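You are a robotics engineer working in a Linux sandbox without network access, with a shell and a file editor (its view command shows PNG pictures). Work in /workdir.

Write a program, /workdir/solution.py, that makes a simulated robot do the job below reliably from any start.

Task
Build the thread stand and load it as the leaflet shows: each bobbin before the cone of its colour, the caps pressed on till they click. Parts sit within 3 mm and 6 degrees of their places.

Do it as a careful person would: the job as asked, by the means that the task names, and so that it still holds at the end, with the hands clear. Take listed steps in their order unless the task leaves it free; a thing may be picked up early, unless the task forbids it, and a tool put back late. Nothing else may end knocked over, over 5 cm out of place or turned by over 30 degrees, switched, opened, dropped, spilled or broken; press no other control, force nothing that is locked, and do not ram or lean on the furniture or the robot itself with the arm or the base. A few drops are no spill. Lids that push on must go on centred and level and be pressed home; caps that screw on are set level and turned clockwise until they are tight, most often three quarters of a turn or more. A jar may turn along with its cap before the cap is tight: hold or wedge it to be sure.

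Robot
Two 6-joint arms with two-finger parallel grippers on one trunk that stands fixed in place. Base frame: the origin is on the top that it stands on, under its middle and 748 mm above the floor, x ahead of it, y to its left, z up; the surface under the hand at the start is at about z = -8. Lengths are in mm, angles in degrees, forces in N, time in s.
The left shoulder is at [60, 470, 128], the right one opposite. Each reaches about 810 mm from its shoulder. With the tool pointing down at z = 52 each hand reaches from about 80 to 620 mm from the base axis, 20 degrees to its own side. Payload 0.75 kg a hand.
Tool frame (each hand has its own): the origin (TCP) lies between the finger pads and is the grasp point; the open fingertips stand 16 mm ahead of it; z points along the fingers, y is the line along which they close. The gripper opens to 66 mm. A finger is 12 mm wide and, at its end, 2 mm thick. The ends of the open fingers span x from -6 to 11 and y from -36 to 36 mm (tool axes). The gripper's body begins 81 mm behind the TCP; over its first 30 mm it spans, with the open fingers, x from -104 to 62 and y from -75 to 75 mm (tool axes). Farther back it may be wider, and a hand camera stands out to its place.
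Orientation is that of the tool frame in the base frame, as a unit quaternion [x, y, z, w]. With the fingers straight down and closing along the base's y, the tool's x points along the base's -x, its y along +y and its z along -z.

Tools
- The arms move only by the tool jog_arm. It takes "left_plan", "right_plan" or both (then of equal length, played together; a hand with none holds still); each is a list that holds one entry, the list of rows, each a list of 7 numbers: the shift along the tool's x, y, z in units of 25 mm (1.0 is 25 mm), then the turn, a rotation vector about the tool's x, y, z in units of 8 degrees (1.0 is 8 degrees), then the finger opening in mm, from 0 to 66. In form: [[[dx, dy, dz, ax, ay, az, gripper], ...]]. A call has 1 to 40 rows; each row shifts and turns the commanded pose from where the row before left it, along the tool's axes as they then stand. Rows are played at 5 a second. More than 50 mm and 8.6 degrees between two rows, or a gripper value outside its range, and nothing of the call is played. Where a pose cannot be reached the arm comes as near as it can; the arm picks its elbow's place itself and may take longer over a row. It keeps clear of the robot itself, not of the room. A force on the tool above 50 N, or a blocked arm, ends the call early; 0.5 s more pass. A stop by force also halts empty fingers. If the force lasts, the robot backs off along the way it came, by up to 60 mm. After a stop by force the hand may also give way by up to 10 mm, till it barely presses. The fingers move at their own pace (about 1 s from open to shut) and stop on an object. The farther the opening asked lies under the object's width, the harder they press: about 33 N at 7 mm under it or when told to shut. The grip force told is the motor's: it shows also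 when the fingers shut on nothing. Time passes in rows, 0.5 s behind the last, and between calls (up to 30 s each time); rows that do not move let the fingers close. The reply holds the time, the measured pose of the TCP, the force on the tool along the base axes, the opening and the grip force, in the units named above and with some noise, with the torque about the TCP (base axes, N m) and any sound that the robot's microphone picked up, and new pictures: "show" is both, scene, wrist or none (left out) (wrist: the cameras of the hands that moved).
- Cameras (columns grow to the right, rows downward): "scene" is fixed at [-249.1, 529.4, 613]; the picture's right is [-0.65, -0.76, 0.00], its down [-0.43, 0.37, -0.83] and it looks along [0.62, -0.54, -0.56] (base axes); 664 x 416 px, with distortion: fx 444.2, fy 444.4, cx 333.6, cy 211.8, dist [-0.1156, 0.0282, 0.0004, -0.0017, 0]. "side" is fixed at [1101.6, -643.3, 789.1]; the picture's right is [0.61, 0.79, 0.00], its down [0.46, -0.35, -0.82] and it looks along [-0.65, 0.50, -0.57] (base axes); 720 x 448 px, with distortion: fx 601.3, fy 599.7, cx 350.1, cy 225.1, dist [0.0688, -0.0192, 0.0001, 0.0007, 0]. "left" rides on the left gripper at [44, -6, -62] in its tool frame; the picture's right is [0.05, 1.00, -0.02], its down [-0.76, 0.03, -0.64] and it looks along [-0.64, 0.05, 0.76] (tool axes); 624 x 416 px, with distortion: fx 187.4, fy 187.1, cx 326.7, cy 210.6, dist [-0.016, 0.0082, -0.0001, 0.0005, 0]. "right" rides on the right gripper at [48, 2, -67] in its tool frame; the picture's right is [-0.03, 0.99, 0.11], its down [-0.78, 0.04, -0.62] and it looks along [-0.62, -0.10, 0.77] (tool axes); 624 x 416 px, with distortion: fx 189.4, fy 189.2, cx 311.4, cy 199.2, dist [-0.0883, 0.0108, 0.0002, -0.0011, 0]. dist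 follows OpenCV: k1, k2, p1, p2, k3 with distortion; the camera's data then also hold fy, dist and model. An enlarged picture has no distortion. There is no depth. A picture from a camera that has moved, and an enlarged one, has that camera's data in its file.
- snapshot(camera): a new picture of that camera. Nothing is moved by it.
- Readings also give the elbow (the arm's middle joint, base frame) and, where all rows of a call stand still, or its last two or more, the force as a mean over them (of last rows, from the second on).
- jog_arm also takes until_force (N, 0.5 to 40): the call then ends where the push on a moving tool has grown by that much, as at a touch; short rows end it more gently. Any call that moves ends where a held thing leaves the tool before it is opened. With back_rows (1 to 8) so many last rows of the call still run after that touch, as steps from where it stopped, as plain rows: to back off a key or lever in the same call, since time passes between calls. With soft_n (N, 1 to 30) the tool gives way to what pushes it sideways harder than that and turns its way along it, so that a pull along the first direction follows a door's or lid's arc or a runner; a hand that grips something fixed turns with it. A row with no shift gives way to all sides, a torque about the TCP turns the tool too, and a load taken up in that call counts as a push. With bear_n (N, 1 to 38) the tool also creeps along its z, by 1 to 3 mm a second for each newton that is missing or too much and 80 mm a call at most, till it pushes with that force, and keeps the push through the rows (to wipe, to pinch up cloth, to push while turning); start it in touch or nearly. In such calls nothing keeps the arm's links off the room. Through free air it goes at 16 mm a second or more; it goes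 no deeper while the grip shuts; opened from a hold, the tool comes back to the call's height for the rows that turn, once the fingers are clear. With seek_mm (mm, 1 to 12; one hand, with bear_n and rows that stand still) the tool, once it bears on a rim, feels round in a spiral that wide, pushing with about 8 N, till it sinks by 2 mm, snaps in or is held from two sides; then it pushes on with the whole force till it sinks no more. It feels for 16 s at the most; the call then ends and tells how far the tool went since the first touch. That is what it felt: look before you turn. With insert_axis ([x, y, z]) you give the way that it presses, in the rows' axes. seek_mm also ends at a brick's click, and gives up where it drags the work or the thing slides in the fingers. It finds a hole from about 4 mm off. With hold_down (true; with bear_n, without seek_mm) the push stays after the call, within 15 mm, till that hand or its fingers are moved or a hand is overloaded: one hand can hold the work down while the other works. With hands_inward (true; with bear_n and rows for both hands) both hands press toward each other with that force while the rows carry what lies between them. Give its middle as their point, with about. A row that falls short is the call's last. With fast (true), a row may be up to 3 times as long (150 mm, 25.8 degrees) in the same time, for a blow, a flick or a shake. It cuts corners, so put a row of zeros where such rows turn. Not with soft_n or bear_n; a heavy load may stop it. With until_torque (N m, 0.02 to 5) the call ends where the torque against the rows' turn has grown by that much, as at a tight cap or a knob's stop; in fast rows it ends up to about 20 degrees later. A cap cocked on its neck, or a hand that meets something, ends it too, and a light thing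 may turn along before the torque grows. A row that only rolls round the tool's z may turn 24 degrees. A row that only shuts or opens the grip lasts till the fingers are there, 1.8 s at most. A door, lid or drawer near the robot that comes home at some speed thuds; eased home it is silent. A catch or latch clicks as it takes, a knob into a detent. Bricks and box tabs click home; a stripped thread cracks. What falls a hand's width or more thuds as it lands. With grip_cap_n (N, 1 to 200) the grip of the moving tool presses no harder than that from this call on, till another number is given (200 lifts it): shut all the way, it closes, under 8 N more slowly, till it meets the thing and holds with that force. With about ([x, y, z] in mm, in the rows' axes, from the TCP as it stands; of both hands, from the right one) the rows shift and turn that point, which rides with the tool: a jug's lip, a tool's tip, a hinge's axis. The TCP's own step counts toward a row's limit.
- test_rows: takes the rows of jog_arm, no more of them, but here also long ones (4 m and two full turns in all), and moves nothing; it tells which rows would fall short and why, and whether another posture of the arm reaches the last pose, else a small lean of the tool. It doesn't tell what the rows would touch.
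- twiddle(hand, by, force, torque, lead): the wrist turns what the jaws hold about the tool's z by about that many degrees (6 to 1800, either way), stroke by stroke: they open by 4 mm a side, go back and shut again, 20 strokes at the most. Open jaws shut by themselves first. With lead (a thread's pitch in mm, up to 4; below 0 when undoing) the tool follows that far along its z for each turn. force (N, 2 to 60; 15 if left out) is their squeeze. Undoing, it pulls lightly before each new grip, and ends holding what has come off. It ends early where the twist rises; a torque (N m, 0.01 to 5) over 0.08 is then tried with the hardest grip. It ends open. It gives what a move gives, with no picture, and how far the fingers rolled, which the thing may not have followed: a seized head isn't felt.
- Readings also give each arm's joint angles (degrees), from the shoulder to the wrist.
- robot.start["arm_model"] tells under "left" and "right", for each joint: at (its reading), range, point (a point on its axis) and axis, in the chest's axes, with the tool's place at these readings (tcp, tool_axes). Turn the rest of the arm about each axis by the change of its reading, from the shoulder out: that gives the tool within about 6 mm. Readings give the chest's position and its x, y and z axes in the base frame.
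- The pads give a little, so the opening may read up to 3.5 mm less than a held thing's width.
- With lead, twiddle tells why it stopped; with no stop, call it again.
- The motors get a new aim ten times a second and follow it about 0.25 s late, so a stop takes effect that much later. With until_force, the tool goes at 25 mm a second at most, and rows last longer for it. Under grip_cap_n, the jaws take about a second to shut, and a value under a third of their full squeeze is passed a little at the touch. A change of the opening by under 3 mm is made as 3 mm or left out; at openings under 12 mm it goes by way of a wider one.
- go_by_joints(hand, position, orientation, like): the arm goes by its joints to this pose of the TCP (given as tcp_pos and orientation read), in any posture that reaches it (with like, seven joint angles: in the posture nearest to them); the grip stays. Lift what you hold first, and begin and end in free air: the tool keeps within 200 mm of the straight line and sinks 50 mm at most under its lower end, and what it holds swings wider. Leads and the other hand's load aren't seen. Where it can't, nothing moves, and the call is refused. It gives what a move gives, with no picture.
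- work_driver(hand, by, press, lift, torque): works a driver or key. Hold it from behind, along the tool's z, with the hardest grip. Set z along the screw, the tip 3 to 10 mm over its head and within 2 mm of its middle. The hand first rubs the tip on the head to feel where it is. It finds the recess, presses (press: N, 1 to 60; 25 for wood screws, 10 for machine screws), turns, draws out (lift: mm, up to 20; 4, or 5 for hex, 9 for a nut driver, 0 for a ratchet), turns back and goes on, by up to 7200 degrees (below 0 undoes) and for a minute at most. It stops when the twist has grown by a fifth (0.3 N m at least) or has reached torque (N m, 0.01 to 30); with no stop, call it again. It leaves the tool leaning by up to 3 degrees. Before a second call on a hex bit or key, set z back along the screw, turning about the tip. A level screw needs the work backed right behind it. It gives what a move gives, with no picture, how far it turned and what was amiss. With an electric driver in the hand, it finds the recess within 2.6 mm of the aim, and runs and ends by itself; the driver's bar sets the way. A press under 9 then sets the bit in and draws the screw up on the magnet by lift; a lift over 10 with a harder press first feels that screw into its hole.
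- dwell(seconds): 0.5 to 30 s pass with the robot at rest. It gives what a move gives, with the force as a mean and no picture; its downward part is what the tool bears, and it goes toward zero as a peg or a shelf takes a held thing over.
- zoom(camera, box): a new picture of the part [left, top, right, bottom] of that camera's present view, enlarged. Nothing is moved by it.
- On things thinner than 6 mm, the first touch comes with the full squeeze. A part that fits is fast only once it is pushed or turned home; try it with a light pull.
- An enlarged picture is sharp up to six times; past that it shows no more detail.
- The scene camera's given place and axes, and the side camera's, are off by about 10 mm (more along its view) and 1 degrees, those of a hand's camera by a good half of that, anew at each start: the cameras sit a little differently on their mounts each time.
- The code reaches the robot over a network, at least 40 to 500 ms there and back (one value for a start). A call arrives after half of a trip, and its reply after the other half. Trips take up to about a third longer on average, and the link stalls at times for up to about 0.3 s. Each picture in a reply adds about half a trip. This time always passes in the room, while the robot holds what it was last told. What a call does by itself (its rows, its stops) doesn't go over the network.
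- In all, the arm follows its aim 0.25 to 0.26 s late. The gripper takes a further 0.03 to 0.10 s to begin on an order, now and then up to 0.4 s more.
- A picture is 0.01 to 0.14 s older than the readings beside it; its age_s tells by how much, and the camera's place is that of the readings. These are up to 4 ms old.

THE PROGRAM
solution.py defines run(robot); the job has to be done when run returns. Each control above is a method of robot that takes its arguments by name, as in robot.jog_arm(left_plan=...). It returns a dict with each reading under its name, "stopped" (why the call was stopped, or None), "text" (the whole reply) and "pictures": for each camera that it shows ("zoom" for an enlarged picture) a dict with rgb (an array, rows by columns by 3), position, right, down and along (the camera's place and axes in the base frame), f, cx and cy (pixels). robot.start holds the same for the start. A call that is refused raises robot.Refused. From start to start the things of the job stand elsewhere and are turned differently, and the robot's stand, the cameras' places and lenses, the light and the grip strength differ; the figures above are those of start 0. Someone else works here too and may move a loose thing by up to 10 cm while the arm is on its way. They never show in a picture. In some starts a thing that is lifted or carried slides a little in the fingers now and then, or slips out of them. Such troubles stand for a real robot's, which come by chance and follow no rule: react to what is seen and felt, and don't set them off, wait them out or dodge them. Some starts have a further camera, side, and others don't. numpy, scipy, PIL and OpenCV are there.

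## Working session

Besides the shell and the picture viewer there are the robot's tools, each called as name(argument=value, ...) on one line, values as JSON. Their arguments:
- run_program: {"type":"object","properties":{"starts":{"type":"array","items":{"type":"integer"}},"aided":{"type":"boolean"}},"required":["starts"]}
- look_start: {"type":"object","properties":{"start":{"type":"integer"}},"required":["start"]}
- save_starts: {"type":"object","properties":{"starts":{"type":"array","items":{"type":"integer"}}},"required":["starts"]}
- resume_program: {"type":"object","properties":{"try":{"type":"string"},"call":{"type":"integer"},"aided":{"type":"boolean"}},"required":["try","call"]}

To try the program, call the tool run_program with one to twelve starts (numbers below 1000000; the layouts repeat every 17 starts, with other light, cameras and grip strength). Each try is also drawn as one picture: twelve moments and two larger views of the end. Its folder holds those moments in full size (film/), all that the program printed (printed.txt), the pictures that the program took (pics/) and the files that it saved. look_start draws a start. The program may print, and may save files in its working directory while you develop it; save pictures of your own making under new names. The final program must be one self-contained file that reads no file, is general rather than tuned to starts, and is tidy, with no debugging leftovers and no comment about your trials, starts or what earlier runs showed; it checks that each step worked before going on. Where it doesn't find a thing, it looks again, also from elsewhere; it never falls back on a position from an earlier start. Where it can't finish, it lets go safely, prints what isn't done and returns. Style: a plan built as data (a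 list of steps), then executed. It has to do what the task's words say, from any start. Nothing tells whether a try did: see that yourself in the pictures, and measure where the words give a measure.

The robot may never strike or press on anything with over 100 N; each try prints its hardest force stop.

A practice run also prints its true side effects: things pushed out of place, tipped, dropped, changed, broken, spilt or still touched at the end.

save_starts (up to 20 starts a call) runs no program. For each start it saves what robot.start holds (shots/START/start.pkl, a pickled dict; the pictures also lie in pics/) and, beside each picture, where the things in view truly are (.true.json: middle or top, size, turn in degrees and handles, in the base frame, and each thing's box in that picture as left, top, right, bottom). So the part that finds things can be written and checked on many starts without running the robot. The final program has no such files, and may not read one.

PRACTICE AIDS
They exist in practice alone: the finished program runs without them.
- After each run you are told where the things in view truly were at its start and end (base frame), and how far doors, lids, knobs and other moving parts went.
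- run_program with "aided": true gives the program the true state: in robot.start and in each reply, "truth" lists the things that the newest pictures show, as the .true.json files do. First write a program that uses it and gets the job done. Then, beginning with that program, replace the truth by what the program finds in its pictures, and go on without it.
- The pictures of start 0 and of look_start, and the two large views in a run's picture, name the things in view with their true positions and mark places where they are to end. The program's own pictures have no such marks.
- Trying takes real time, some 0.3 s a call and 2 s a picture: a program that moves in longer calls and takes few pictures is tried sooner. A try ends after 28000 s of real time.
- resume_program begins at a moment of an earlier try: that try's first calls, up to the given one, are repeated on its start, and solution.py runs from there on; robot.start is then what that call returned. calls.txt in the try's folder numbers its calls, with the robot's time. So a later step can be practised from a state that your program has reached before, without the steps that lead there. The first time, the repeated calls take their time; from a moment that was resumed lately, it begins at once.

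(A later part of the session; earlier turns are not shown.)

run_program(starts=[204,205,209,210,212,213,215,216])

```text
start 204: the program ran to its end; ended at 1463 s after 755 calls; force stops 0; side effects: none; picture: runs/032_start204/film.png
truly, at the start (base frame, mm): thread stand base middle [318.0, -11.0, 40.0], turned -85.0 degrees; spool pin middle [274.0, 351.0, 50.0], turned -146.0 degrees; red thread cone middle [414.0, -211.0, 29.0], turned -85.0 degrees; red bobbin middle [262.0, -237.0, 3.0], turned -89.0 degrees; spool pin middle [403.0, 359.0, 50.0], turned -78.0 degrees; yellow thread cone middle [337.0, -218.0, 29.0], turned -85.0 degrees; yellow bobbin middle [287.0, -331.0, 3.0], turned -159.0 degrees; spool pin middle [313.0, 197.0, 47.0], turned 168.0 degrees; green thread cone middle [561.0, -265.0, 24.0], turned -138.0 degrees; green bobbin middle [212.0, -229.0, 3.0], turned -146.0 degrees; spool pin middle [376.0, 203.0, 47.0], turned -118.0 degrees; blue thread cone middle [427.0, -266.0, 29.0], turned -179.0 degrees; blue bobbin middle [417.0, -317.0, 3.0], turned 43.0 degrees; mast rod middle [334.0, 322.0, 48.0], turned -160.0 degrees; thread guide bar middle [198.0, -22.0, 4.0], turned -85.0 degrees; spool cap middle [160.0, 242.0, 7.0], turned 16.0 degrees
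truly, at the end (base frame, mm): thread stand base middle [319.0, -11.0, 40.0], turned -85.0 degrees; spool pin middle [322.0, 23.0, 52.0], turned -178.0 degrees; red thread cone middle [315.0, 92.0, 54.0], turned -104.0 degrees; red bobbin middle [265.0, 87.0, 24.0], turned -86.0 degrees; spool pin middle [315.0, 91.0, 52.0], turned -120.0 degrees; yellow thread cone middle [322.0, 24.0, 54.0], turned -67.0 degrees; yellow bobbin middle [271.0, 19.0, 24.0], turned -145.0 degrees; spool pin middle [328.0, -44.0, 52.0], turned 149.0 degrees; green thread cone middle [328.0, -43.0, 54.0], turned -95.0 degrees; green bobbin middle [277.0, -48.0, 24.0], turned -141.0 degrees; spool pin middle [333.0, -111.0, 52.0], turned -148.0 degrees; blue thread cone middle [334.0, -110.0, 54.0], turned -161.0 degrees; blue bobbin middle [284.0, -115.0, 24.0], turned 72.0 degrees; mast rod middle [369.0, -6.0, 112.0], turned 158.0 degrees; thread guide bar middle [368.0, -6.0, 153.0], turned -85.0 degrees; spool cap middle [328.0, -44.0, 96.0], turned -24.0 degrees
The stand is built and loaded.

start 205: the program ran to its end; ended at 1245 s after 715 calls; force stops 0; side effects: none; picture: runs/032_start205/film.png
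truly, at the start (base frame, mm): thread stand base middle [334.0, 4.0, 47.0], turned -84.0 degrees; spool pin middle [396.0, 380.0, 57.0], turned -102.0 degrees; red thread cone middle [431.0, -203.0, 36.0], turned 10.0 degrees; red bobbin middle [290.0, -400.0, 4.0], turned 60.0 degrees; spool pin middle [270.0, 351.0, 52.0], turned 154.0 degrees; yellow thread cone middle [357.0, -205.0, 36.0], turned -84.0 degrees; yellow bobbin middle [306.0, -342.0, 10.0], turned -148.0 degrees; spool pin middle [325.0, 215.0, 54.0], turned -80.0 degrees; green thread cone middle [396.0, -306.0, 36.0], turned 176.0 degrees; green bobbin middle [450.0, -252.0, 10.0], turned 109.0 degrees; spool pin middle [389.0, 222.0, 54.0], turned -143.0 degrees; blue thread cone middle [235.0, -321.0, 36.0], turned 111.0 degrees; blue bobbin middle [282.0, -286.0, 10.0], turned -70.0 degrees; mast rod middle [344.0, 342.0, 55.0], turned -39.0 degrees; thread guide bar middle [212.0, -9.0, 11.0], turned -84.0 degrees; spool cap middle [261.0, 216.0, 13.0], turned 55.0 degrees
truly, at the end (base frame, mm): thread stand base middle [335.0, 5.0, 47.0], turned -84.0 degrees; spool pin middle [337.0, 40.0, 60.0], turned -144.0 degrees; red thread cone middle [331.0, 108.0, 62.0], turned -19.0 degrees; red bobbin middle [279.0, 102.0, 31.0], turned 89.0 degrees; spool pin middle [330.0, 107.0, 60.0], turned 136.0 degrees; yellow thread cone middle [337.0, 40.0, 62.0], turned -71.0 degrees; yellow bobbin middle [287.0, 34.0, 31.0], turned -136.0 degrees; spool pin middle [344.0, -28.0, 60.0], turned -99.0 degrees; green thread cone middle [345.0, -28.0, 62.0], turned -154.0 degrees; green bobbin middle [294.0, -34.0, 31.0], turned -147.0 degrees; spool pin middle [352.0, -97.0, 60.0], turned -171.0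 degrees; blue thread cone middle [352.0, -96.0, 62.0], turned 127.0 degrees; blue bobbin middle [301.0, -102.0, 31.0], turned -51.0 degrees; mast rod middle [385.0, 10.0, 120.0], turned -69.0 degrees; thread guide bar middle [386.0, 10.0, 161.0], turned -84.0 degrees; spool cap middle [352.0, -97.0, 104.0], turned 134.0 degrees
The stand is built and loaded.

start 209: the program ran to its end; ended at 1542 s after 765 calls; force stops 0; side effects: none; picture: runs/032_start209/film.png
truly, at the start (base frame, mm): thread stand base middle [338.0, -17.0, 41.0], turned -89.0 degrees; spool pin middle [449.0, 282.0, 51.0], turned -58.0 degrees; red thread cone middle [418.0, -219.0, 31.0], turned -89.0 degrees; red bobbin middle [263.0, -234.0, 5.0], turned -29.0 degrees; spool pin middle [435.0, 374.0, 41.0], turned 121.0 degrees; yellow thread cone middle [416.0, -300.0, 31.0], turned 124.0 degrees; yellow bobbin middle [240.0, -350.0, 5.0], turned -166.0 degrees; spool pin middle [346.0, 188.0, 48.0], turned 136.0 degrees; green thread cone middle [531.0, -259.0, 25.0], turned 76.0 degrees; green bobbin middle [220.0, -254.0, 5.0], turned 21.0 degrees; spool pin middle [408.0, 189.0, 48.0], turned -160.0 degrees; blue thread cone middle [345.0, -245.0, 31.0], turned -44.0 degrees; blue bobbin middle [321.0, -348.0, 5.0], turned -31.0 degrees; mast rod middle [375.0, 309.0, 49.0], turned -69.0 degrees; thread guide bar middle [219.0, -20.0, 6.0], turned -89.0 degrees; spool cap middle [208.0, 313.0, 9.0], turned -113.0 degrees
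truly, at the end (base frame, mm): thread stand base middle [339.0, -17.0, 41.0], turned -89.0 degrees; red thread cone middle [343.0, 83.0, 56.0], turned -78.0 degrees; red bobbin middle [293.0, 82.0, 26.0], turned -16.0 degrees; spool pin middle [342.0, 83.0, 54.0], turned 73.0 degrees; yellow thread cone middle [344.0, 17.0, 56.0], turned 163.0 degrees; yellow bobbin middle [294.0, 16.0, 26.0], turned -141.0 degrees; spool pin middle [345.0, -50.0, 54.0], turned 129.0 degrees; green thread cone middle [345.0, -49.0, 56.0], turned 64.0 degrees; green bobbin middle [296.0, -50.0, 26.0], turned 22.0 degrees; spool pin middle [347.0, -116.0, 54.0], turned -169.0 degrees; blue thread cone middle [348.0, -115.0, 56.0], turned -30.0 degrees; blue bobbin middle [297.0, -117.0, 26.0], turned -78.0 degrees; mast rod middle [388.0, -16.0, 113.0], turned -89.0 degrees; thread guide bar middle [388.0, -16.0, 152.0], turned -89.0 degrees; spool cap middle [344.0, 16.0, 97.0], turned -113.0 degrees; spool cap middle [347.0, -116.0, 97.0], turned -178.0 degrees
Trying again, the blue bobbin at station 4: stopped in row 8 (right hand): the held thing left the tool
Trying again, the teal bar: stopped in row 7 (right hand): the held thing left the tool
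The stand is built and loaded.

start 210: the program ran to its end; ended at 1594 s after 766 calls; force stops 0; side effects: none; picture: runs/032_start210/film.png
truly, at the start (base frame, mm): thread stand base middle [337.0, 4.0, 46.0], turned -100.0 degrees; spool pin middle [398.0, 266.0, 52.0], turned -23.0 degrees; red thread cone middle [187.0, -162.0, 35.0], turned 129.0 degrees; red bobbin middle [280.0, -261.0, 9.0], turned 38.0 degrees; spool pin middle [458.0, 399.0, 45.0], turned -88.0 degrees; yellow thread cone middle [312.0, -187.0, 35.0], turned -146.0 degrees; yellow bobbin middle [574.0, -273.0, 3.0], turned -19.0 degrees; spool pin middle [387.0, 205.0, 52.0], turned -17.0 degrees; green thread cone middle [483.0, -286.0, 29.0], turned -34.0 degrees; green bobbin middle [325.0, -340.0, 9.0], turned 69.0 degrees; spool pin middle [448.0, 194.0, 52.0], turned -68.0 degrees; blue thread cone middle [372.0, -194.0, 35.0], turned 26.0 degrees; blue bobbin middle [193.0, -314.0, 9.0], turned -28.0 degrees; mast rod middle [439.0, 319.0, 53.0], turned -103.0 degrees; thread guide bar middle [218.0, 25.0, 10.0], turned -100.0 degrees; spool cap middle [360.0, 322.0, 13.0], turned 69.0 degrees
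truly, at the end (base frame, mm): thread stand base middle [337.0, 5.0, 46.0], turned -101.0 degrees; spool pin middle [337.0, -29.0, 58.0], turned -56.0 degrees; red thread cone middle [361.0, 102.0, 60.0], turned 156.0 degrees; red bobbin middle [313.0, 112.0, 30.0], turned 86.0 degrees; spool pin middle [361.0, 103.0, 58.0], turned -131.0 degrees; yellow thread cone middle [350.0, 38.0, 60.0], turned -131.0 degrees; yellow bobbin middle [300.0, 46.0, 30.0], turned -5.0 degrees; spool pin middle [324.0, -95.0, 58.0], turned -38.0 degrees; green thread cone middle [337.0, -28.0, 60.0], turned -7.0 degrees; green bobbin middle [288.0, -21.0, 30.0], turned 83.0 degrees; spool pin middle [349.0, 37.0, 58.0], turned -90.0 degrees; blue thread cone middle [324.0, -94.0, 60.0], turned 43.0 degrees; blue bobbin middle [276.0, -86.0, 30.0], turned -14.0 degrees; mast rod middle [386.0, -4.0, 118.0], turned -164.0 degrees; thread guide bar middle [386.0, -4.0, 158.0], turned -100.0 degrees; spool cap middle [337.0, -29.0, 102.0], turned 35.0 degrees
The stand is built and loaded.

start 212: the program ran to its end; ended at 1350 s after 715 calls; force stops 0; side effects: none; picture: runs/032_start212/film.png
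truly, at the start (base frame, mm): thread stand base middle [281.0, -8.0, 47.0], turned -93.0 degrees; spool pin middle [168.0, 330.0, 51.0], turned -67.0 degrees; red thread cone middle [342.0, -212.0, 36.0], turned -93.0 degrees; red bobbin middle [264.0, -394.0, 5.0], turned -179.0 degrees; spool pin middle [404.0, 360.0, 46.0], turned -35.0 degrees; yellow thread cone middle [268.0, -207.0, 36.0], turned -93.0 degrees; yellow bobbin middle [156.0, -252.0, 11.0], turned 177.0 degrees; spool pin middle [305.0, 191.0, 53.0], turned -74.0 degrees; green thread cone middle [345.0, -332.0, 36.0], turned -115.0 degrees; green bobbin middle [157.0, -329.0, 11.0], turned -69.0 degrees; spool pin middle [366.0, 188.0, 53.0], turned 149.0 degrees; blue thread cone middle [274.0, -286.0, 36.0], turned -76.0 degrees; blue bobbin middle [205.0, -382.0, 5.0], turned 40.0 degrees; mast rod middle [343.0, 308.0, 54.0], turned 159.0 degrees; thread guide bar middle [164.0, -1.0, 12.0], turned -93.0 degrees; spool cap middle [171.0, 269.0, 14.0], turned 143.0 degrees
truly, at the end (base frame, mm): thread stand base middle [281.0, -8.0, 47.0], turned -93.0 degrees; spool pin middle [292.0, 89.0, 59.0], turned -74.0 degrees; red thread cone middle [292.0, 91.0, 61.0], turned -112.0 degrees; red bobbin middle [244.0, 92.0, 32.0], turned -171.0 degrees; spool pin middle [285.0, -41.0, 59.0], turned -89.0 degrees; yellow thread cone middle [289.0, 25.0, 61.0], turned -96.0 degrees; yellow bobbin middle [240.0, 27.0, 32.0], turned -176.0 degrees; spool pin middle [281.0, -106.0, 59.0], turned -91.0 degrees; green thread cone middle [285.0, -40.0, 61.0], turned -84.0 degrees; green bobbin middle [237.0, -38.0, 32.0], turned -62.0 degrees; spool pin middle [288.0, 24.0, 59.0], turned 121.0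 degrees; blue thread cone middle [281.0, -105.0, 61.0], turned -68.0 degrees; blue bobbin middle [233.0, -103.0, 32.0], turned 38.0 degrees; mast rod middle [329.0, -11.0, 116.0], turned 114.0 degrees; thread guide bar middle [329.0, -11.0, 156.0], turned -93.0 degrees; spool cap middle [285.0, -41.0, 101.0], turned 139.0 degrees
Trying again, the yellow bobbin at station 2: it is not where it was seen
The stand is built and loaded.

start 213: the program ran to its end; ended at 1328 s after 780 calls; force stops 0; side effects: none; picture: runs/032_start213/film.png
truly, at the start (base frame, mm): thread stand base middle [333.0, -41.0, 39.0], turned -86.0 degrees; spool pin middle [387.0, 352.0, 38.0], turned 179.0 degrees; red thread cone middle [421.0, -239.0, 28.0], turned -86.0 degrees; red bobbin middle [284.0, -354.0, 3.0], turned 125.0 degrees; spool pin middle [166.0, 244.0, 44.0], turned -59.0 degrees; yellow thread cone middle [345.0, -244.0, 28.0], turned -86.0 degrees; yellow bobbin middle [334.0, -422.0, -3.0], turned 72.0 degrees; spool pin middle [333.0, 162.0, 45.0], turned -40.0 degrees; green thread cone middle [345.0, -354.0, 28.0], turned 165.0 degrees; green bobbin middle [420.0, -359.0, 3.0], turned 90.0 degrees; spool pin middle [394.0, 166.0, 45.0], turned 131.0 degrees; blue thread cone middle [233.0, -275.0, 28.0], turned 161.0 degrees; blue bobbin middle [528.0, -282.0, -3.0], turned 116.0 degrees; mast rod middle [356.0, 284.0, 46.0], turned 70.0 degrees; thread guide bar middle [214.0, -49.0, 4.0], turned -86.0 degrees; spool cap middle [257.0, 285.0, 6.0], turned 109.0 degrees
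truly, at the end (base frame, mm): thread stand base middle [334.0, -44.0, 39.0], turned -86.0 degrees; spool pin middle [332.0, 56.0, 51.0], turned 132.0 degrees; red thread cone middle [333.0, 56.0, 53.0], turned -58.0 degrees; red bobbin middle [284.0, 52.0, 24.0], turned -174.0 degrees; spool pin middle [338.0, -10.0, 51.0], turned -56.0 degrees; yellow thread cone middle [338.0, -9.0, 53.0], turned -58.0 degrees; yellow bobbin middle [289.0, -14.0, 24.0], turned 64.0 degrees; spool pin middle [342.0, -76.0, 51.0], turned -48.0 degrees; green thread cone middle [342.0, -75.0, 53.0], turned -166.0 degrees; green bobbin middle [294.0, -80.0, 24.0], turned 119.0 degrees; spool pin middle [348.0, -142.0, 51.0], turned 137.0 degrees; blue thread cone middle [348.0, -141.0, 53.0], turned 165.0 degrees; blue bobbin middle [299.0, -145.0, 24.0], turned 84.0 degrees; mast rod middle [383.0, -40.0, 110.0], turned 30.0 degrees; thread guide bar middle [383.0, -40.0, 149.0], turned -85.0 degrees; spool cap middle [338.0, -10.0, 94.0], turned 98.0 degrees
The stand is built and loaded.

start 215: the program ran to its end; ended at 1529 s after 738 calls; force stops 0; side effects: none; picture: runs/032_start215/film.png
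truly, at the start (base frame, mm): thread stand base middle [297.0, -13.0, 44.0], turned -91.0 degrees; spool pin middle [393.0, 347.0, 53.0], turned -90.0 degrees; red thread cone middle [390.0, -346.0, 33.0], turned -155.0 degrees; red bobbin middle [226.0, -311.0, 7.0], turned -23.0 degrees; spool pin middle [463.0, 271.0, 7.0], turned 126.0 degrees; yellow thread cone middle [353.0, -214.0, 33.0], turned -89.0 degrees; yellow bobbin middle [234.0, -255.0, 7.0], turned -87.0 degrees; spool pin middle [314.0, 196.0, 51.0], turned 154.0 degrees; green thread cone middle [274.0, -312.0, 33.0], turned 174.0 degrees; green bobbin middle [177.0, -229.0, 7.0], turned 83.0 degrees; spool pin middle [378.0, 196.0, 51.0], turned 0.0 degrees; blue thread cone middle [300.0, -211.0, 33.0], turned -176.0 degrees; blue bobbin middle [331.0, -264.0, 7.0], turned 120.0 degrees; mast rod middle [348.0, 320.0, 52.0], turned -147.0 degrees; thread guide bar middle [175.0, -11.0, 8.0], turned -91.0 degrees; spool cap middle [157.0, 340.0, 10.0], turned 27.0 degrees
truly, at the end (base frame, mm): thread stand base middle [297.0, -14.0, 44.0], turned -91.0 degrees; spool pin middle [303.0, 21.0, 57.0], turned -125.0 degrees; red thread cone middle [305.0, 89.0, 59.0], turned -95.0 degrees; red bobbin middle [254.0, 90.0, 28.0], turned 25.0 degrees; spool pin middle [304.0, 89.0, 57.0], turned -118.0 degrees; yellow thread cone middle [304.0, 22.0, 59.0], turned -52.0 degrees; yellow bobbin middle [253.0, 22.0, 28.0], turned -110.0 degrees; spool pin middle [302.0, -48.0, 57.0], turned 142.0 degrees; green thread cone middle [303.0, -48.0, 59.0], turned -162.0 degrees; green bobbin middle [252.0, -47.0, 28.0], turned 83.0 degrees; spool pin middle [301.0, -116.0, 57.0], turned -39.0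 degrees; blue thread cone middle [302.0, -115.0, 59.0], turned -176.0 degrees; blue bobbin middle [250.0, -116.0, 28.0], turned -120.0 degrees; mast rod middle [347.0, -14.0, 117.0], turned -157.0 degrees; thread guide bar middle [347.0, -14.0, 158.0], turned -91.0 degrees; spool cap middle [304.0, 89.0, 101.0], turned 86.0 degrees
The stand is built and loaded.

start 216: the program ran to its end; ended at 1375 s after 782 calls; force stops 0; side effects: none; picture: runs/032_start216/film.png
truly, at the start (base frame, mm): thread stand base middle [296.0, -3.0, 43.0], turned -90.0 degrees; spool pin middle [304.0, 380.0, 42.0], turned -76.0 degrees; red thread cone middle [372.0, -210.0, 32.0], turned -90.0 degrees; red bobbin middle [511.0, -239.0, 0.0], turned 96.0 degrees; spool pin middle [499.0, 311.0, 6.0], turned -75.0 degrees; yellow thread cone middle [295.0, -210.0, 32.0], turned -90.0 degrees; yellow bobbin middle [155.0, -173.0, 6.0], turned -45.0 degrees; spool pin middle [311.0, 204.0, 49.0], turned 178.0 degrees; green thread cone middle [483.0, -294.0, 26.0], turned 177.0 degrees; green bobbin middle [210.0, -229.0, 6.0], turned -118.0 degrees; spool pin middle [373.0, 204.0, 49.0], turned 101.0 degrees; blue thread cone middle [349.0, -276.0, 32.0], turned 158.0 degrees; blue bobbin middle [346.0, -346.0, 6.0], turned 83.0 degrees; mast rod middle [343.0, 326.0, 50.0], turned 108.0 degrees; thread guide bar middle [175.0, -3.0, 7.0], turned -90.0 degrees; spool cap middle [239.0, 239.0, 9.0], turned -121.0 degrees
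truly, at the end (base frame, mm): thread stand base middle [296.0, -3.0, 43.0], turned -90.0 degrees; spool pin middle [303.0, 31.0, 55.0], turned -124.0 degrees; red thread cone middle [302.0, 100.0, 57.0], turned -66.0 degrees; red bobbin middle [252.0, 99.0, 27.0], turned 72.0 degrees; spool pin middle [302.0, 98.0, 55.0], turned 62.0 degrees; yellow thread cone middle [303.0, 32.0, 57.0], turned -80.0 degrees; yellow bobbin middle [252.0, 31.0, 27.0], turned 3.0 degrees; spool pin middle [302.0, -37.0, 55.0], turned 167.0 degrees; green thread cone middle [303.0, -36.0, 57.0], turned -145.0 degrees; green bobbin middle [252.0, -36.0, 27.0], turned -118.0 degrees; spool pin middle [302.0, -104.0, 55.0], turned 77.0 degrees; blue thread cone middle [302.0, -104.0, 57.0], turned -178.0 degrees; blue bobbin middle [252.0, -103.0, 27.0], turned 83.0 degrees; mast rod middle [347.0, -3.0, 115.0], turned 59.0 degrees; thread guide bar middle [347.0, -3.0, 155.0], turned -90.0 degrees; spool cap middle [302.0, -104.0, 99.0], turned -169.0 degrees
The stand is built and loaded.
```

View /workdir/runs/032_start209/film.png

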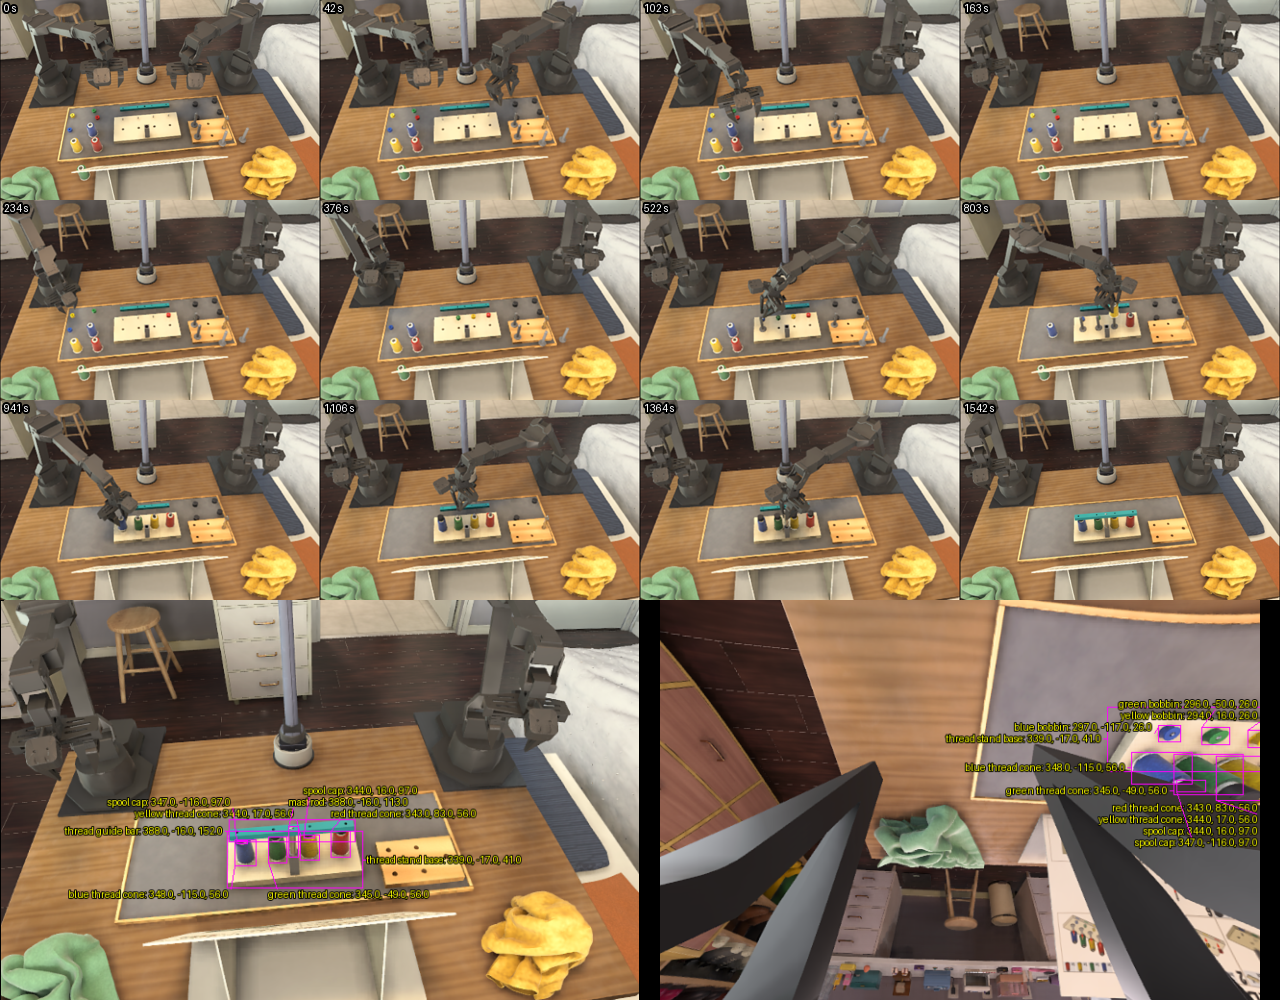

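```bash
cd /workdir; grep -H "TROUBLE" runs/0{19,22,23,24,25,27,30,31}_*/o.txt | sed 's/runs\///; s/\/o.txt:/ /' | grep -v "not where" | cut -c1-150; tail -60 runs/032_start209/calls.txt | cut -c1-110 | head -24
```

```text
019_start121 [259 p48] TROUBLE blue bobbin the fingers missed it
019_start121 [274 p52] TROUBLE blue bobbin the fingers missed it
019_start121 [1189 p154] TROUBLE grey cap the fingers missed it
019_start121 [1204 p158] TROUBLE grey cap the fingers missed it
019_start121 [1219 p162] TROUBLE grey cap the fingers missed it
019_start121 [1234 p166] TROUBLE grey cap the fingers missed it
019_start121 [1249 p170] TROUBLE grey cap the fingers missed it
019_start121 [1264 p174] TROUBLE grey cap the fingers missed it
019_start121 [1279 p178] TROUBLE grey cap the fingers missed it
019_start121 [1294 p182] TROUBLE grey cap the fingers missed it
019_start121 [1309 p186] TROUBLE grey cap the fingers missed it
019_start121 [1324 p190] TROUBLE grey cap the fingers missed it
019_start121 [1339 p194] TROUBLE grey cap the fingers missed it
019_start121 [1354 p198] TROUBLE grey cap the fingers missed it
019_start121 [1369 p202] TROUBLE grey cap the fingers missed it
019_start121 [1384 p206] TROUBLE grey cap the fingers missed it
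019_start121 [1399 p210] TROUBLE grey cap the fingers missed it
019_start126 [232 p51] TROUBLE grey pin stopped in row 8 (left hand): the held thing left the tool
019_start131 [948 p128] TROUBLE grey cap the fingers missed it
019_start131 [963 p132] TROUBLE grey cap the fingers missed it
023_start159 [470 p93] TROUBLE blue cone it does not sit on its seat
023_start159 [520 p105] TROUBLE blue cone it does not sit on its seat
023_start159 [571 p117] TROUBLE blue cone it does not sit on its seat
023_start159 [622 p131] TROUBLE blue cone it does not sit on its seat
024_start177 [860 p141] TROUBLE teal bar it does not go onto its seat
024_start177 [986 p161] TROUBLE teal bar it does not go onto its seat
024_start177 [1121 p179] TROUBLE teal bar it does not go onto its seat
024_start177 [1200 p208] TROUBLE teal bar it does not go onto its seat
024_start177 [1346 p226] TROUBLE teal bar it does not go onto its seat
025_start181 [79 p31] TROUBLE red bobbin the fingers missed it
025_start181 [93 p35] TROUBLE red bobbin the fingers missed it
025_start181 [285 p62] TROUBLE red bobbin it does not go onto its seat
025_start181 [320 p70] TROUBLE yellow bobbin the fingers missed it
025_start181 [334 p74] TROUBLE yellow bobbin the fingers missed it
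025_start181 [348 p78] TROUBLE yellow bobbin the fingers missed it
025_start181 [418 p90] TROUBLE blue bobbin the fingers missed it
025_start181 [432 p94] TROUBLE blue bobbin the fingers missed it
025_start181 [446 p98] TROUBLE blue bobbin the fingers missed it
025_start181 [731 p126] TROUBLE red bobbin it does not go onto its seat
025_start181 [800 p134] TROUBLE red bobbin stopped in row 12 (right hand): the held thing left the tool
025_start181 [1146 p192] TROUBLE green cone stopped in row 11 (right hand): the held thing left the tool
030_start200 [339 p77] TROUBLE grey pin it does not sit on its seat
030_start200 [502 p122] TROUBLE green cone it does not go onto its seat
030_start200 [568 p152] TROUBLE green cone it does not go onto its seat
706 1407.2 s zoom
707 1410.1 s jog_arm
708 1412.7 s jog_arm
709 1414.8 s jog_arm
710 1416.8 s jog_arm
711 1419.5 s jog_arm
712 1422.4 s jog_arm
713 1424.2 s jog_arm
714 1427.1 s jog_arm
715 1428.2 s go_by_joints
716 1432.3 s jog_arm
717 1432.7 s zoom
718 1435.8 s jog_arm
719 1436.2 s zoom
720 1440.2 s jog_arm
721 1440.5 s zoom
722 1450.1 s jog_arm
723 1450.5 s zoom
724 1454.5 s jog_arm
725 1454.9 s zoom
726 1459.5 s jog_arm
727 1459.9 s zoom
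728 1465.1 s jog_arm
729 1472.8 s jog_arm
```

```bash
cd /workdir && cmp solution.py dev/clean_032.txt && echo same && wc -l solution.py
```

```text
same
2098 solution.py
```

run_program(starts=[214,218,219,220,221,222,223,224])

```text
start 214: the program ran to its end; ended at 1499 s after 771 calls; force stops 0; side effects: none; picture: runs/033_start214/film.png
truly, at the start (base frame, mm): thread stand base middle [325.0, -15.0, 39.0], turned -84.0 degrees; spool pin middle [310.0, 248.0, 46.0], turned -9.0 degrees; red thread cone middle [420.0, -208.0, 29.0], turned -84.0 degrees; red bobbin middle [372.0, -394.0, -2.0], turned 107.0 degrees; spool pin middle [342.0, 365.0, 39.0], turned -63.0 degrees; yellow thread cone middle [345.0, -216.0, 29.0], turned -84.0 degrees; yellow bobbin middle [463.0, -325.0, 4.0], turned -61.0 degrees; spool pin middle [317.0, 187.0, 46.0], turned 130.0 degrees; green thread cone middle [299.0, -341.0, 29.0], turned 63.0 degrees; green bobbin middle [208.0, -223.0, 4.0], turned -150.0 degrees; spool pin middle [377.0, 194.0, 46.0], turned 68.0 degrees; blue thread cone middle [397.0, -296.0, 29.0], turned 180.0 degrees; blue bobbin middle [414.0, -348.0, 4.0], turned 114.0 degrees; mast rod middle [335.0, 309.0, 47.0], turned 5.0 degrees; thread guide bar middle [207.0, -27.0, 5.0], turned -84.0 degrees; spool cap middle [156.0, 356.0, 1.0], turned -77.0 degrees
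truly, at the end (base frame, mm): thread stand base middle [327.0, -12.0, 39.0], turned -84.0 degrees; spool pin middle [322.0, 86.0, 52.0], turned -12.0 degrees; red thread cone middle [322.0, 87.0, 54.0], turned -52.0 degrees; red bobbin middle [273.0, 82.0, 24.0], turned 131.0 degrees; spool pin middle [329.0, 21.0, 52.0], turned -103.0 degrees; yellow thread cone middle [328.0, 22.0, 54.0], turned -52.0 degrees; yellow bobbin middle [280.0, 16.0, 24.0], turned -3.0 degrees; spool pin middle [343.0, -110.0, 52.0], turned 101.0 degrees; green thread cone middle [336.0, -43.0, 54.0], turned 94.0 degrees; green bobbin middle [287.0, -49.0, 24.0], turned -119.0 degrees; spool pin middle [336.0, -44.0, 52.0], turned 36.0 degrees; blue thread cone middle [343.0, -110.0, 54.0], turned -154.0 degrees; blue bobbin middle [294.0, -115.0, 24.0], turned 76.0 degrees; mast rod middle [375.0, -7.0, 110.0], turned -26.0 degrees; thread guide bar middle [375.0, -7.0, 149.0], turned -84.0 degrees; spool cap middle [322.0, 86.0, 94.0], turned -147.0 degrees
Trying again, the blue cone at station 4: stopped in row 7 (right hand): the held thing left the tool
The stand is built and loaded.

start 218: the program ran to its end; ended at 1404 s after 815 calls; force stops 0; side effects: none; picture: runs/033_start218/film.png
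truly, at the start (base frame, mm): thread stand base middle [352.0, -8.0, 43.0], turned -83.0 degrees; spool pin middle [484.0, 345.0, 6.0], turned -98.0 degrees; red thread cone middle [455.0, -209.0, 32.0], turned -83.0 degrees; red bobbin middle [440.0, -391.0, 0.0], turned 172.0 degrees; spool pin middle [398.0, 274.0, 50.0], turned -165.0 degrees; yellow thread cone middle [377.0, -218.0, 32.0], turned -83.0 degrees; yellow bobbin middle [602.0, -244.0, 0.0], turned -65.0 degrees; spool pin middle [342.0, 203.0, 50.0], turned -87.0 degrees; green thread cone middle [374.0, -302.0, 32.0], turned 81.0 degrees; green bobbin middle [485.0, -249.0, 6.0], turned 28.0 degrees; spool pin middle [405.0, 211.0, 50.0], turned -177.0 degrees; blue thread cone middle [473.0, -308.0, 32.0], turned 151.0 degrees; blue bobbin middle [375.0, -346.0, 6.0], turned -174.0 degrees; mast rod middle [359.0, 331.0, 51.0], turned 62.0 degrees; thread guide bar middle [230.0, -23.0, 7.0], turned -83.0 degrees; spool cap middle [266.0, 396.0, 3.0], turned -137.0 degrees
truly, at the end (base frame, mm): thread stand base middle [353.0, -8.0, 43.0], turned -83.0 degrees; spool pin middle [347.0, 95.0, 56.0], turned -6.0 degrees; red thread cone middle [346.0, 95.0, 58.0], turned -75.0 degrees; red bobbin middle [296.0, 90.0, 27.0], turned 156.0 degrees; spool pin middle [355.0, 27.0, 56.0], turned 178.0 degrees; yellow thread cone middle [355.0, 27.0, 58.0], turned -63.0 degrees; yellow bobbin middle [304.0, 21.0, 27.0], turned -20.0 degrees; spool pin middle [371.0, -110.0, 56.0], turned -138.0 degrees; green thread cone middle [364.0, -40.0, 58.0], turned 112.0 degrees; green bobbin middle [312.0, -47.0, 27.0], turned 129.0 degrees; spool pin middle [363.0, -42.0, 56.0], turned 158.0 degrees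; blue thread cone middle [372.0, -109.0, 58.0], turned 170.0 degrees; blue bobbin middle [320.0, -115.0, 27.0], turned 168.0 degrees; mast rod middle [403.0, -2.0, 117.0], turned 59.0 degrees; thread guide bar middle [403.0, -2.0, 158.0], turned -83.0 degrees; spool cap middle [355.0, 27.0, 101.0], turned -164.0 degrees
The stand is built and loaded.

start 219: the program ran to its end; ended at 1494 s after 801 calls; force stops 0; side effects: none; picture: runs/033_start219/film.png
truly, at the start (base frame, mm): thread stand base middle [373.0, 96.0, 47.0], turned -87.0 degrees; spool pin middle [208.0, 416.0, 52.0], turned -82.0 degrees; red thread cone middle [460.0, -106.0, 37.0], turned -87.0 degrees; red bobbin middle [465.0, -165.0, 11.0], turned 26.0 degrees; spool pin middle [466.0, 485.0, 46.0], turned -92.0 degrees; yellow thread cone middle [383.0, -111.0, 37.0], turned -87.0 degrees; yellow bobbin middle [293.0, -99.0, 11.0], turned -37.0 degrees; spool pin middle [375.0, 304.0, 54.0], turned 6.0 degrees; green thread cone middle [382.0, -179.0, 37.0], turned 61.0 degrees; green bobbin middle [368.0, -244.0, 11.0], turned 42.0 degrees; spool pin middle [437.0, 307.0, 54.0], turned -136.0 degrees; blue thread cone middle [294.0, -242.0, 37.0], turned 141.0 degrees; blue bobbin middle [405.0, -289.0, 5.0], turned 100.0 degrees; mast rod middle [400.0, 427.0, 55.0], turned 90.0 degrees; thread guide bar middle [252.0, 89.0, 12.0], turned -87.0 degrees; spool cap middle [322.0, 484.0, 8.0], turned 33.0 degrees
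truly, at the end (base frame, mm): thread stand base middle [373.0, 100.0, 47.0], turned -87.0 degrees; spool pin middle [374.0, 201.0, 60.0], turned -106.0 degrees; red thread cone middle [375.0, 201.0, 62.0], turned -49.0 degrees; red bobbin middle [325.0, 199.0, 32.0], turned -17.0 degrees; spool pin middle [383.0, 0.0, 60.0], turned -148.0 degrees; yellow thread cone middle [378.0, 133.0, 62.0], turned -96.0 degrees; yellow bobbin middle [328.0, 131.0, 32.0], turned -33.0 degrees; spool pin middle [377.0, 134.0, 60.0], turned 0.0 degrees; green thread cone middle [382.0, 67.0, 62.0], turned 64.0 degrees; green bobbin middle [331.0, 65.0, 32.0], turned 40.0 degrees; spool pin middle [381.0, 66.0, 60.0], turned -170.0 degrees; blue thread cone middle [383.0, 1.0, 62.0], turned 156.0 degrees; blue bobbin middle [334.0, -2.0, 32.0], turned 89.0 degrees; mast rod middle [424.0, 102.0, 120.0], turned 64.0 degrees; thread guide bar middle [423.0, 102.0, 160.0], turned -88.0 degrees; spool cap middle [374.0, 201.0, 104.0], turned 34.0 degrees
Trying again, the yellow cone at station 2: it is not where it was seen
The stand is built and loaded.

start 220: the program ran to its end; ended at 1329 s after 782 calls; force stops 0; side effects: none; picture: runs/033_start220/film.png
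truly, at the start (base frame, mm): thread stand base middle [358.0, -13.0, 38.0], turned -86.0 degrees; spool pin middle [354.0, 249.0, 45.0], turned -138.0 degrees; red thread cone middle [444.0, -210.0, 28.0], turned -86.0 degrees; red bobbin middle [278.0, -278.0, 2.0], turned 3.0 degrees; spool pin middle [493.0, 310.0, 2.0], turned -73.0 degrees; yellow thread cone middle [369.0, -214.0, 28.0], turned -86.0 degrees; yellow bobbin middle [334.0, -348.0, 2.0], turned -129.0 degrees; spool pin middle [358.0, 189.0, 45.0], turned 48.0 degrees; green thread cone middle [439.0, -263.0, 28.0], turned 180.0 degrees; green bobbin middle [567.0, -263.0, -3.0], turned -44.0 degrees; spool pin middle [419.0, 192.0, 45.0], turned 54.0 degrees; blue thread cone middle [366.0, -318.0, 28.0], turned 138.0 degrees; blue bobbin middle [296.0, -241.0, 2.0], turned 100.0 degrees; mast rod middle [382.0, 309.0, 46.0], turned 32.0 degrees; thread guide bar middle [240.0, -21.0, 4.0], turned -86.0 degrees; spool cap middle [280.0, 385.0, 0.0], turned -125.0 degrees
truly, at the end (base frame, mm): thread stand base middle [359.0, -10.0, 38.0], turned -87.0 degrees; spool pin middle [367.0, -42.0, 50.0], turned -160.0 degrees; red thread cone middle [361.0, 89.0, 52.0], turned -94.0 degrees; red bobbin middle [312.0, 87.0, 23.0], turned 4.0 degrees; spool pin middle [361.0, 88.0, 50.0], turned -128.0 degrees; yellow thread cone middle [364.0, 24.0, 52.0], turned -59.0 degrees; yellow bobbin middle [315.0, 22.0, 23.0], turned -139.0 degrees; spool pin middle [364.0, 23.0, 50.0], turned 39.0 degrees; green thread cone middle [368.0, -42.0, 52.0], turned -154.0 degrees; green bobbin middle [318.0, -44.0, 23.0], turned -4.0 degrees; spool pin middle [370.0, -108.0, 50.0], turned 65.0 degrees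; blue thread cone middle [370.0, -107.0, 52.0], turned 164.0 degrees; blue bobbin middle [321.0, -110.0, 23.0], turned 104.0 degrees; mast rod middle [408.0, -8.0, 108.0], turned -13.0 degrees; thread guide bar middle [408.0, -7.0, 148.0], turned -87.0 degrees; spool cap middle [364.0, 23.0, 93.0], turned -159.0 degrees
The stand is built and loaded.

start 221: the program ran to its end; ended at 1075 s after 474 calls; force stops 0; side effects: none; picture: runs/033_start221/film.png
truly, at the start (base frame, mm): thread stand base middle [318.0, -11.0, 40.0], turned -85.0 degrees; spool pin middle [274.0, 351.0, 50.0], turned -146.0 degrees; red thread cone middle [414.0, -211.0, 29.0], turned -85.0 degrees; red bobbin middle [262.0, -237.0, 3.0], turned -89.0 degrees; spool pin middle [403.0, 360.0, 50.0], turned -78.0 degrees; yellow thread cone middle [337.0, -218.0, 29.0], turned -85.0 degrees; yellow bobbin middle [287.0, -331.0, 3.0], turned -159.0 degrees; spool pin middle [313.0, 197.0, 47.0], turned 168.0 degrees; green thread cone middle [561.0, -265.0, 24.0], turned -138.0 degrees; green bobbin middle [212.0, -229.0, 3.0], turned -146.0 degrees; spool pin middle [376.0, 203.0, 47.0], turned -118.0 degrees; blue thread cone middle [427.0, -265.0, 29.0], turned -179.0 degrees; blue bobbin middle [417.0, -317.0, 3.0], turned 43.0 degrees; mast rod middle [334.0, 322.0, 48.0], turned -160.0 degrees; thread guide bar middle [198.0, -22.0, 4.0], turned -85.0 degrees; spool cap middle [160.0, 242.0, 7.0], turned 16.0 degrees
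truly, at the end (base frame, mm): thread stand base middle [318.0, -10.0, 40.0], turned -85.0 degrees; spool pin middle [321.0, 24.0, 52.0], turned -166.0 degrees; red thread cone middle [316.0, 92.0, 54.0], turned -105.0 degrees; red bobbin middle [265.0, 87.0, 24.0], turned -90.0 degrees; spool pin middle [315.0, 92.0, 52.0], turned -121.0 degrees; yellow thread cone middle [321.0, 24.0, 54.0], turned -67.0 degrees; yellow bobbin middle [271.0, 20.0, 24.0], turned -136.0 degrees; spool pin middle [327.0, -43.0, 52.0], turned 149.0 degrees; green thread cone middle [535.0, -210.0, 11.0], turned -156.0 degrees; green bobbin middle [277.0, -47.0, 24.0], turned -136.0 degrees; spool pin middle [334.0, -110.0, 52.0], turned -149.0 degrees; blue thread cone middle [334.0, -109.0, 54.0], turned -162.0 degrees; blue bobbin middle [283.0, -115.0, 24.0], turned 74.0 degrees; mast rod middle [334.0, 322.0, 48.0], turned -160.0 degrees; thread guide bar middle [198.0, -22.0, 4.0], turned -85.0 degrees; spool cap middle [160.0, 242.0, 7.0], turned 16.0 degrees
Trying again, the green cone at station 3: stopped in row 5 (right hand): the held thing left the tool
Trying again, the green cone at station 3: no hand can bring it
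Trying again, the green cone at station 3: no hand can bring it
Trying again, the green cone at station 3: no hand can bring it
Trying again, the green cone at station 3: no hand can bring it
Trying again, the green cone at station 3: no hand can bring it
Trying again, the green cone at station 3: no hand can bring it
Trying again, the green cone at station 3: no hand can bring it
Trying again, the green cone at station 3: no hand can bring it
Giving up: the green cone at station 3 keeps failing
Not done: the green cone at station 3; the grey cap at station 4; the grey cap at station 3; the grey cap at station 2; the grey cap at station 1; the steel mast; the teal bar

start 222: the program ran to its end; ended at 1218 s after 728 calls; force stops 0; side effects: none; picture: runs/033_start222/film.png
truly, at the start (base frame, mm): thread stand base middle [334.0, 4.0, 47.0], turned -84.0 degrees; spool pin middle [396.0, 380.0, 57.0], turned -102.0 degrees; red thread cone middle [431.0, -203.0, 36.0], turned 10.0 degrees; red bobbin middle [290.0, -400.0, 4.0], turned 60.0 degrees; spool pin middle [270.0, 351.0, 52.0], turned 154.0 degrees; yellow thread cone middle [357.0, -205.0, 36.0], turned -84.0 degrees; yellow bobbin middle [306.0, -342.0, 10.0], turned -148.0 degrees; spool pin middle [325.0, 215.0, 54.0], turned -80.0 degrees; green thread cone middle [396.0, -306.0, 36.0], turned 176.0 degrees; green bobbin middle [450.0, -252.0, 10.0], turned 109.0 degrees; spool pin middle [389.0, 222.0, 54.0], turned -143.0 degrees; blue thread cone middle [235.0, -321.0, 36.0], turned 111.0 degrees; blue bobbin middle [282.0, -286.0, 10.0], turned -70.0 degrees; mast rod middle [344.0, 342.0, 55.0], turned -39.0 degrees; thread guide bar middle [212.0, -9.0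, 11.0], turned -84.0 degrees; spool cap middle [261.0, 216.0, 13.0], turned 55.0 degrees
truly, at the end (base frame, mm): thread stand base middle [334.0, 4.0, 47.0], turned -84.0 degrees; spool pin middle [337.0, 39.0, 60.0], turned -145.0 degrees; red thread cone middle [329.0, 108.0, 62.0], turned -21.0 degrees; red bobbin middle [279.0, 102.0, 31.0], turned 89.0 degrees; spool pin middle [329.0, 107.0, 60.0], turned 123.0 degrees; yellow thread cone middle [337.0, 40.0, 62.0], turned -65.0 degrees; yellow bobbin middle [286.0, 34.0, 31.0], turned -106.0 degrees; spool pin middle [344.0, -29.0, 60.0], turned -98.0 degrees; green thread cone middle [344.0, -28.0, 62.0], turned -154.0 degrees; green bobbin middle [294.0, -34.0, 31.0], turned 81.0 degrees; spool pin middle [351.0, -97.0, 60.0], turned -147.0 degrees; blue thread cone middle [352.0, -97.0, 62.0], turned 129.0 degrees; blue bobbin middle [301.0, -103.0, 31.0], turned -51.0 degrees; mast rod middle [385.0, 10.0, 120.0], turned -60.0 degrees; thread guide bar middle [385.0, 10.0, 161.0], turned -84.0 degrees; spool cap middle [351.0, -97.0, 104.0], turned 122.0 degrees
The stand is built and loaded.

start 223: the program ran to its end; ended at 1254 s after 739 calls; force stops 0; side effects: none; picture: runs/033_start223/film.png
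truly, at the start (base frame, mm): thread stand base middle [367.0, 9.0, 41.0], turned -89.0 degrees; spool pin middle [360.0, 392.0, 41.0], turned 114.0 degrees; red thread cone middle [442.0, -190.0, 31.0], turned -89.0 degrees; red bobbin middle [246.0, -309.0, 6.0], turned 58.0 degrees; spool pin middle [476.0, 377.0, 41.0], turned -175.0 degrees; yellow thread cone middle [368.0, -191.0, 31.0], turned -89.0 degrees; yellow bobbin middle [362.0, -260.0, 6.0], turned 171.0 degrees; spool pin middle [378.0, 209.0, 48.0], turned -46.0 degrees; green thread cone middle [440.0, -299.0, 31.0], turned 120.0 degrees; green bobbin middle [276.0, -203.0, 6.0], turned -80.0 degrees; spool pin middle [438.0, 209.0, 48.0], turned -126.0 degrees; blue thread cone middle [569.0, -255.0, 26.0], turned 41.0 degrees; blue bobbin middle [283.0, -327.0, 6.0], turned 7.0 degrees; mast rod middle [407.0, 327.0, 49.0], turned 127.0 degrees; thread guide bar middle [250.0, 8.0, 7.0], turned -89.0 degrees; spool cap middle [309.0, 324.0, 9.0], turned -4.0 degrees
truly, at the end (base frame, mm): thread stand base middle [367.0, 9.0, 41.0], turned -90.0 degrees; spool pin middle [373.0, 42.0, 53.0], turned 78.0 degrees; red thread cone middle [372.0, 107.0, 55.0], turned -101.0 degrees; red bobbin middle [324.0, 107.0, 26.0], turned 119.0 degrees; spool pin middle [373.0, -23.0, 53.0], turned 136.0 degrees; yellow thread cone middle [373.0, 43.0, 55.0], turned -88.0 degrees; yellow bobbin middle [325.0, 42.0, 26.0], turned -165.0 degrees; spool pin middle [372.0, 107.0, 53.0], turned -56.0 degrees; green thread cone middle [374.0, -22.0, 55.0], turned 158.0 degrees; green bobbin middle [325.0, -23.0, 26.0], turned -79.0 degrees; spool pin middle [374.0, -88.0, 53.0], turned -146.0 degrees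; blue thread cone middle [374.0, -87.0, 55.0], turned 66.0 degrees; blue bobbin middle [325.0, -88.0, 26.0], turned -16.0 degrees; mast rod middle [416.0, 9.0, 111.0], turned 82.0 degrees; thread guide bar middle [416.0, 9.0, 150.0], turned -90.0 degrees; spool cap middle [373.0, -23.0, 96.0], turned -62.0 degrees
The stand is built and loaded.

start 224: the program ran to its end; ended at 1354 s after 743 calls; force stops 0; side effects: none; picture: runs/033_start224/film.png
truly, at the start (base frame, mm): thread stand base middle [373.0, -4.0, 46.0], turned -89.0 degrees; spool pin middle [217.0, 334.0, 51.0], turned 123.0 degrees; red thread cone middle [452.0, -208.0, 36.0], turned -89.0 degrees; red bobbin middle [363.0, -338.0, 10.0], turned -173.0 degrees; spool pin middle [526.0, 281.0, 9.0], turned 90.0 degrees; yellow thread cone middle [375.0, -209.0, 36.0], turned -89.0 degrees; yellow bobbin middle [313.0, -395.0, 4.0], turned 163.0 degrees; spool pin middle [383.0, 201.0, 53.0], turned 17.0 degrees; green thread cone middle [320.0, -247.0, 36.0], turned 49.0 degrees; green bobbin middle [559.0, -266.0, 4.0], turned 33.0 degrees; spool pin middle [445.0, 202.0, 53.0], turned 179.0 degrees; blue thread cone middle [421.0, -334.0, 36.0], turned -109.0 degrees; blue bobbin middle [488.0, -389.0, 4.0], turned -8.0 degrees; mast rod middle [412.0, 323.0, 54.0], turned -173.0 degrees; thread guide bar middle [253.0, -6.0, 11.0], turned -89.0 degrees; spool cap middle [264.0, 321.0, 13.0], turned 161.0 degrees
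truly, at the end (base frame, mm): thread stand base middle [374.0, -2.0, 46.0], turned -90.0 degrees; spool pin middle [379.0, 32.0, 58.0], turned 110.0 degrees; red thread cone middle [379.0, 99.0, 60.0], turned -100.0 degrees; red bobbin middle [329.0, 98.0, 31.0], turned -96.0 degrees; spool pin middle [379.0, 98.0, 58.0], turned -16.0 degrees; yellow thread cone middle [379.0, 32.0, 60.0], turned -64.0 degrees; yellow bobbin middle [330.0, 32.0, 31.0], turned -143.0 degrees; spool pin middle [380.0, -36.0, 58.0], turned -10.0 degrees; green thread cone middle [380.0, -34.0, 60.0], turned 61.0 degrees; green bobbin middle [330.0, -35.0, 31.0], turned 84.0 degrees; spool pin middle [380.0, -102.0, 58.0], turned 180.0 degrees; blue thread cone middle [380.0, -101.0, 60.0], turned -73.0 degrees; blue bobbin middle [331.0, -102.0, 31.0], turned -7.0 degrees; mast rod middle [423.0, -2.0, 117.0], turned 154.0 degrees; thread guide bar middle [423.0, -1.0, 158.0], turned -90.0 degrees; spool cap middle [380.0, -36.0, 102.0], turned 138.0 degrees
Trying again, the teal bar: stopped in row 5 (right hand): the held thing left the tool
The stand is built and loaded.
```

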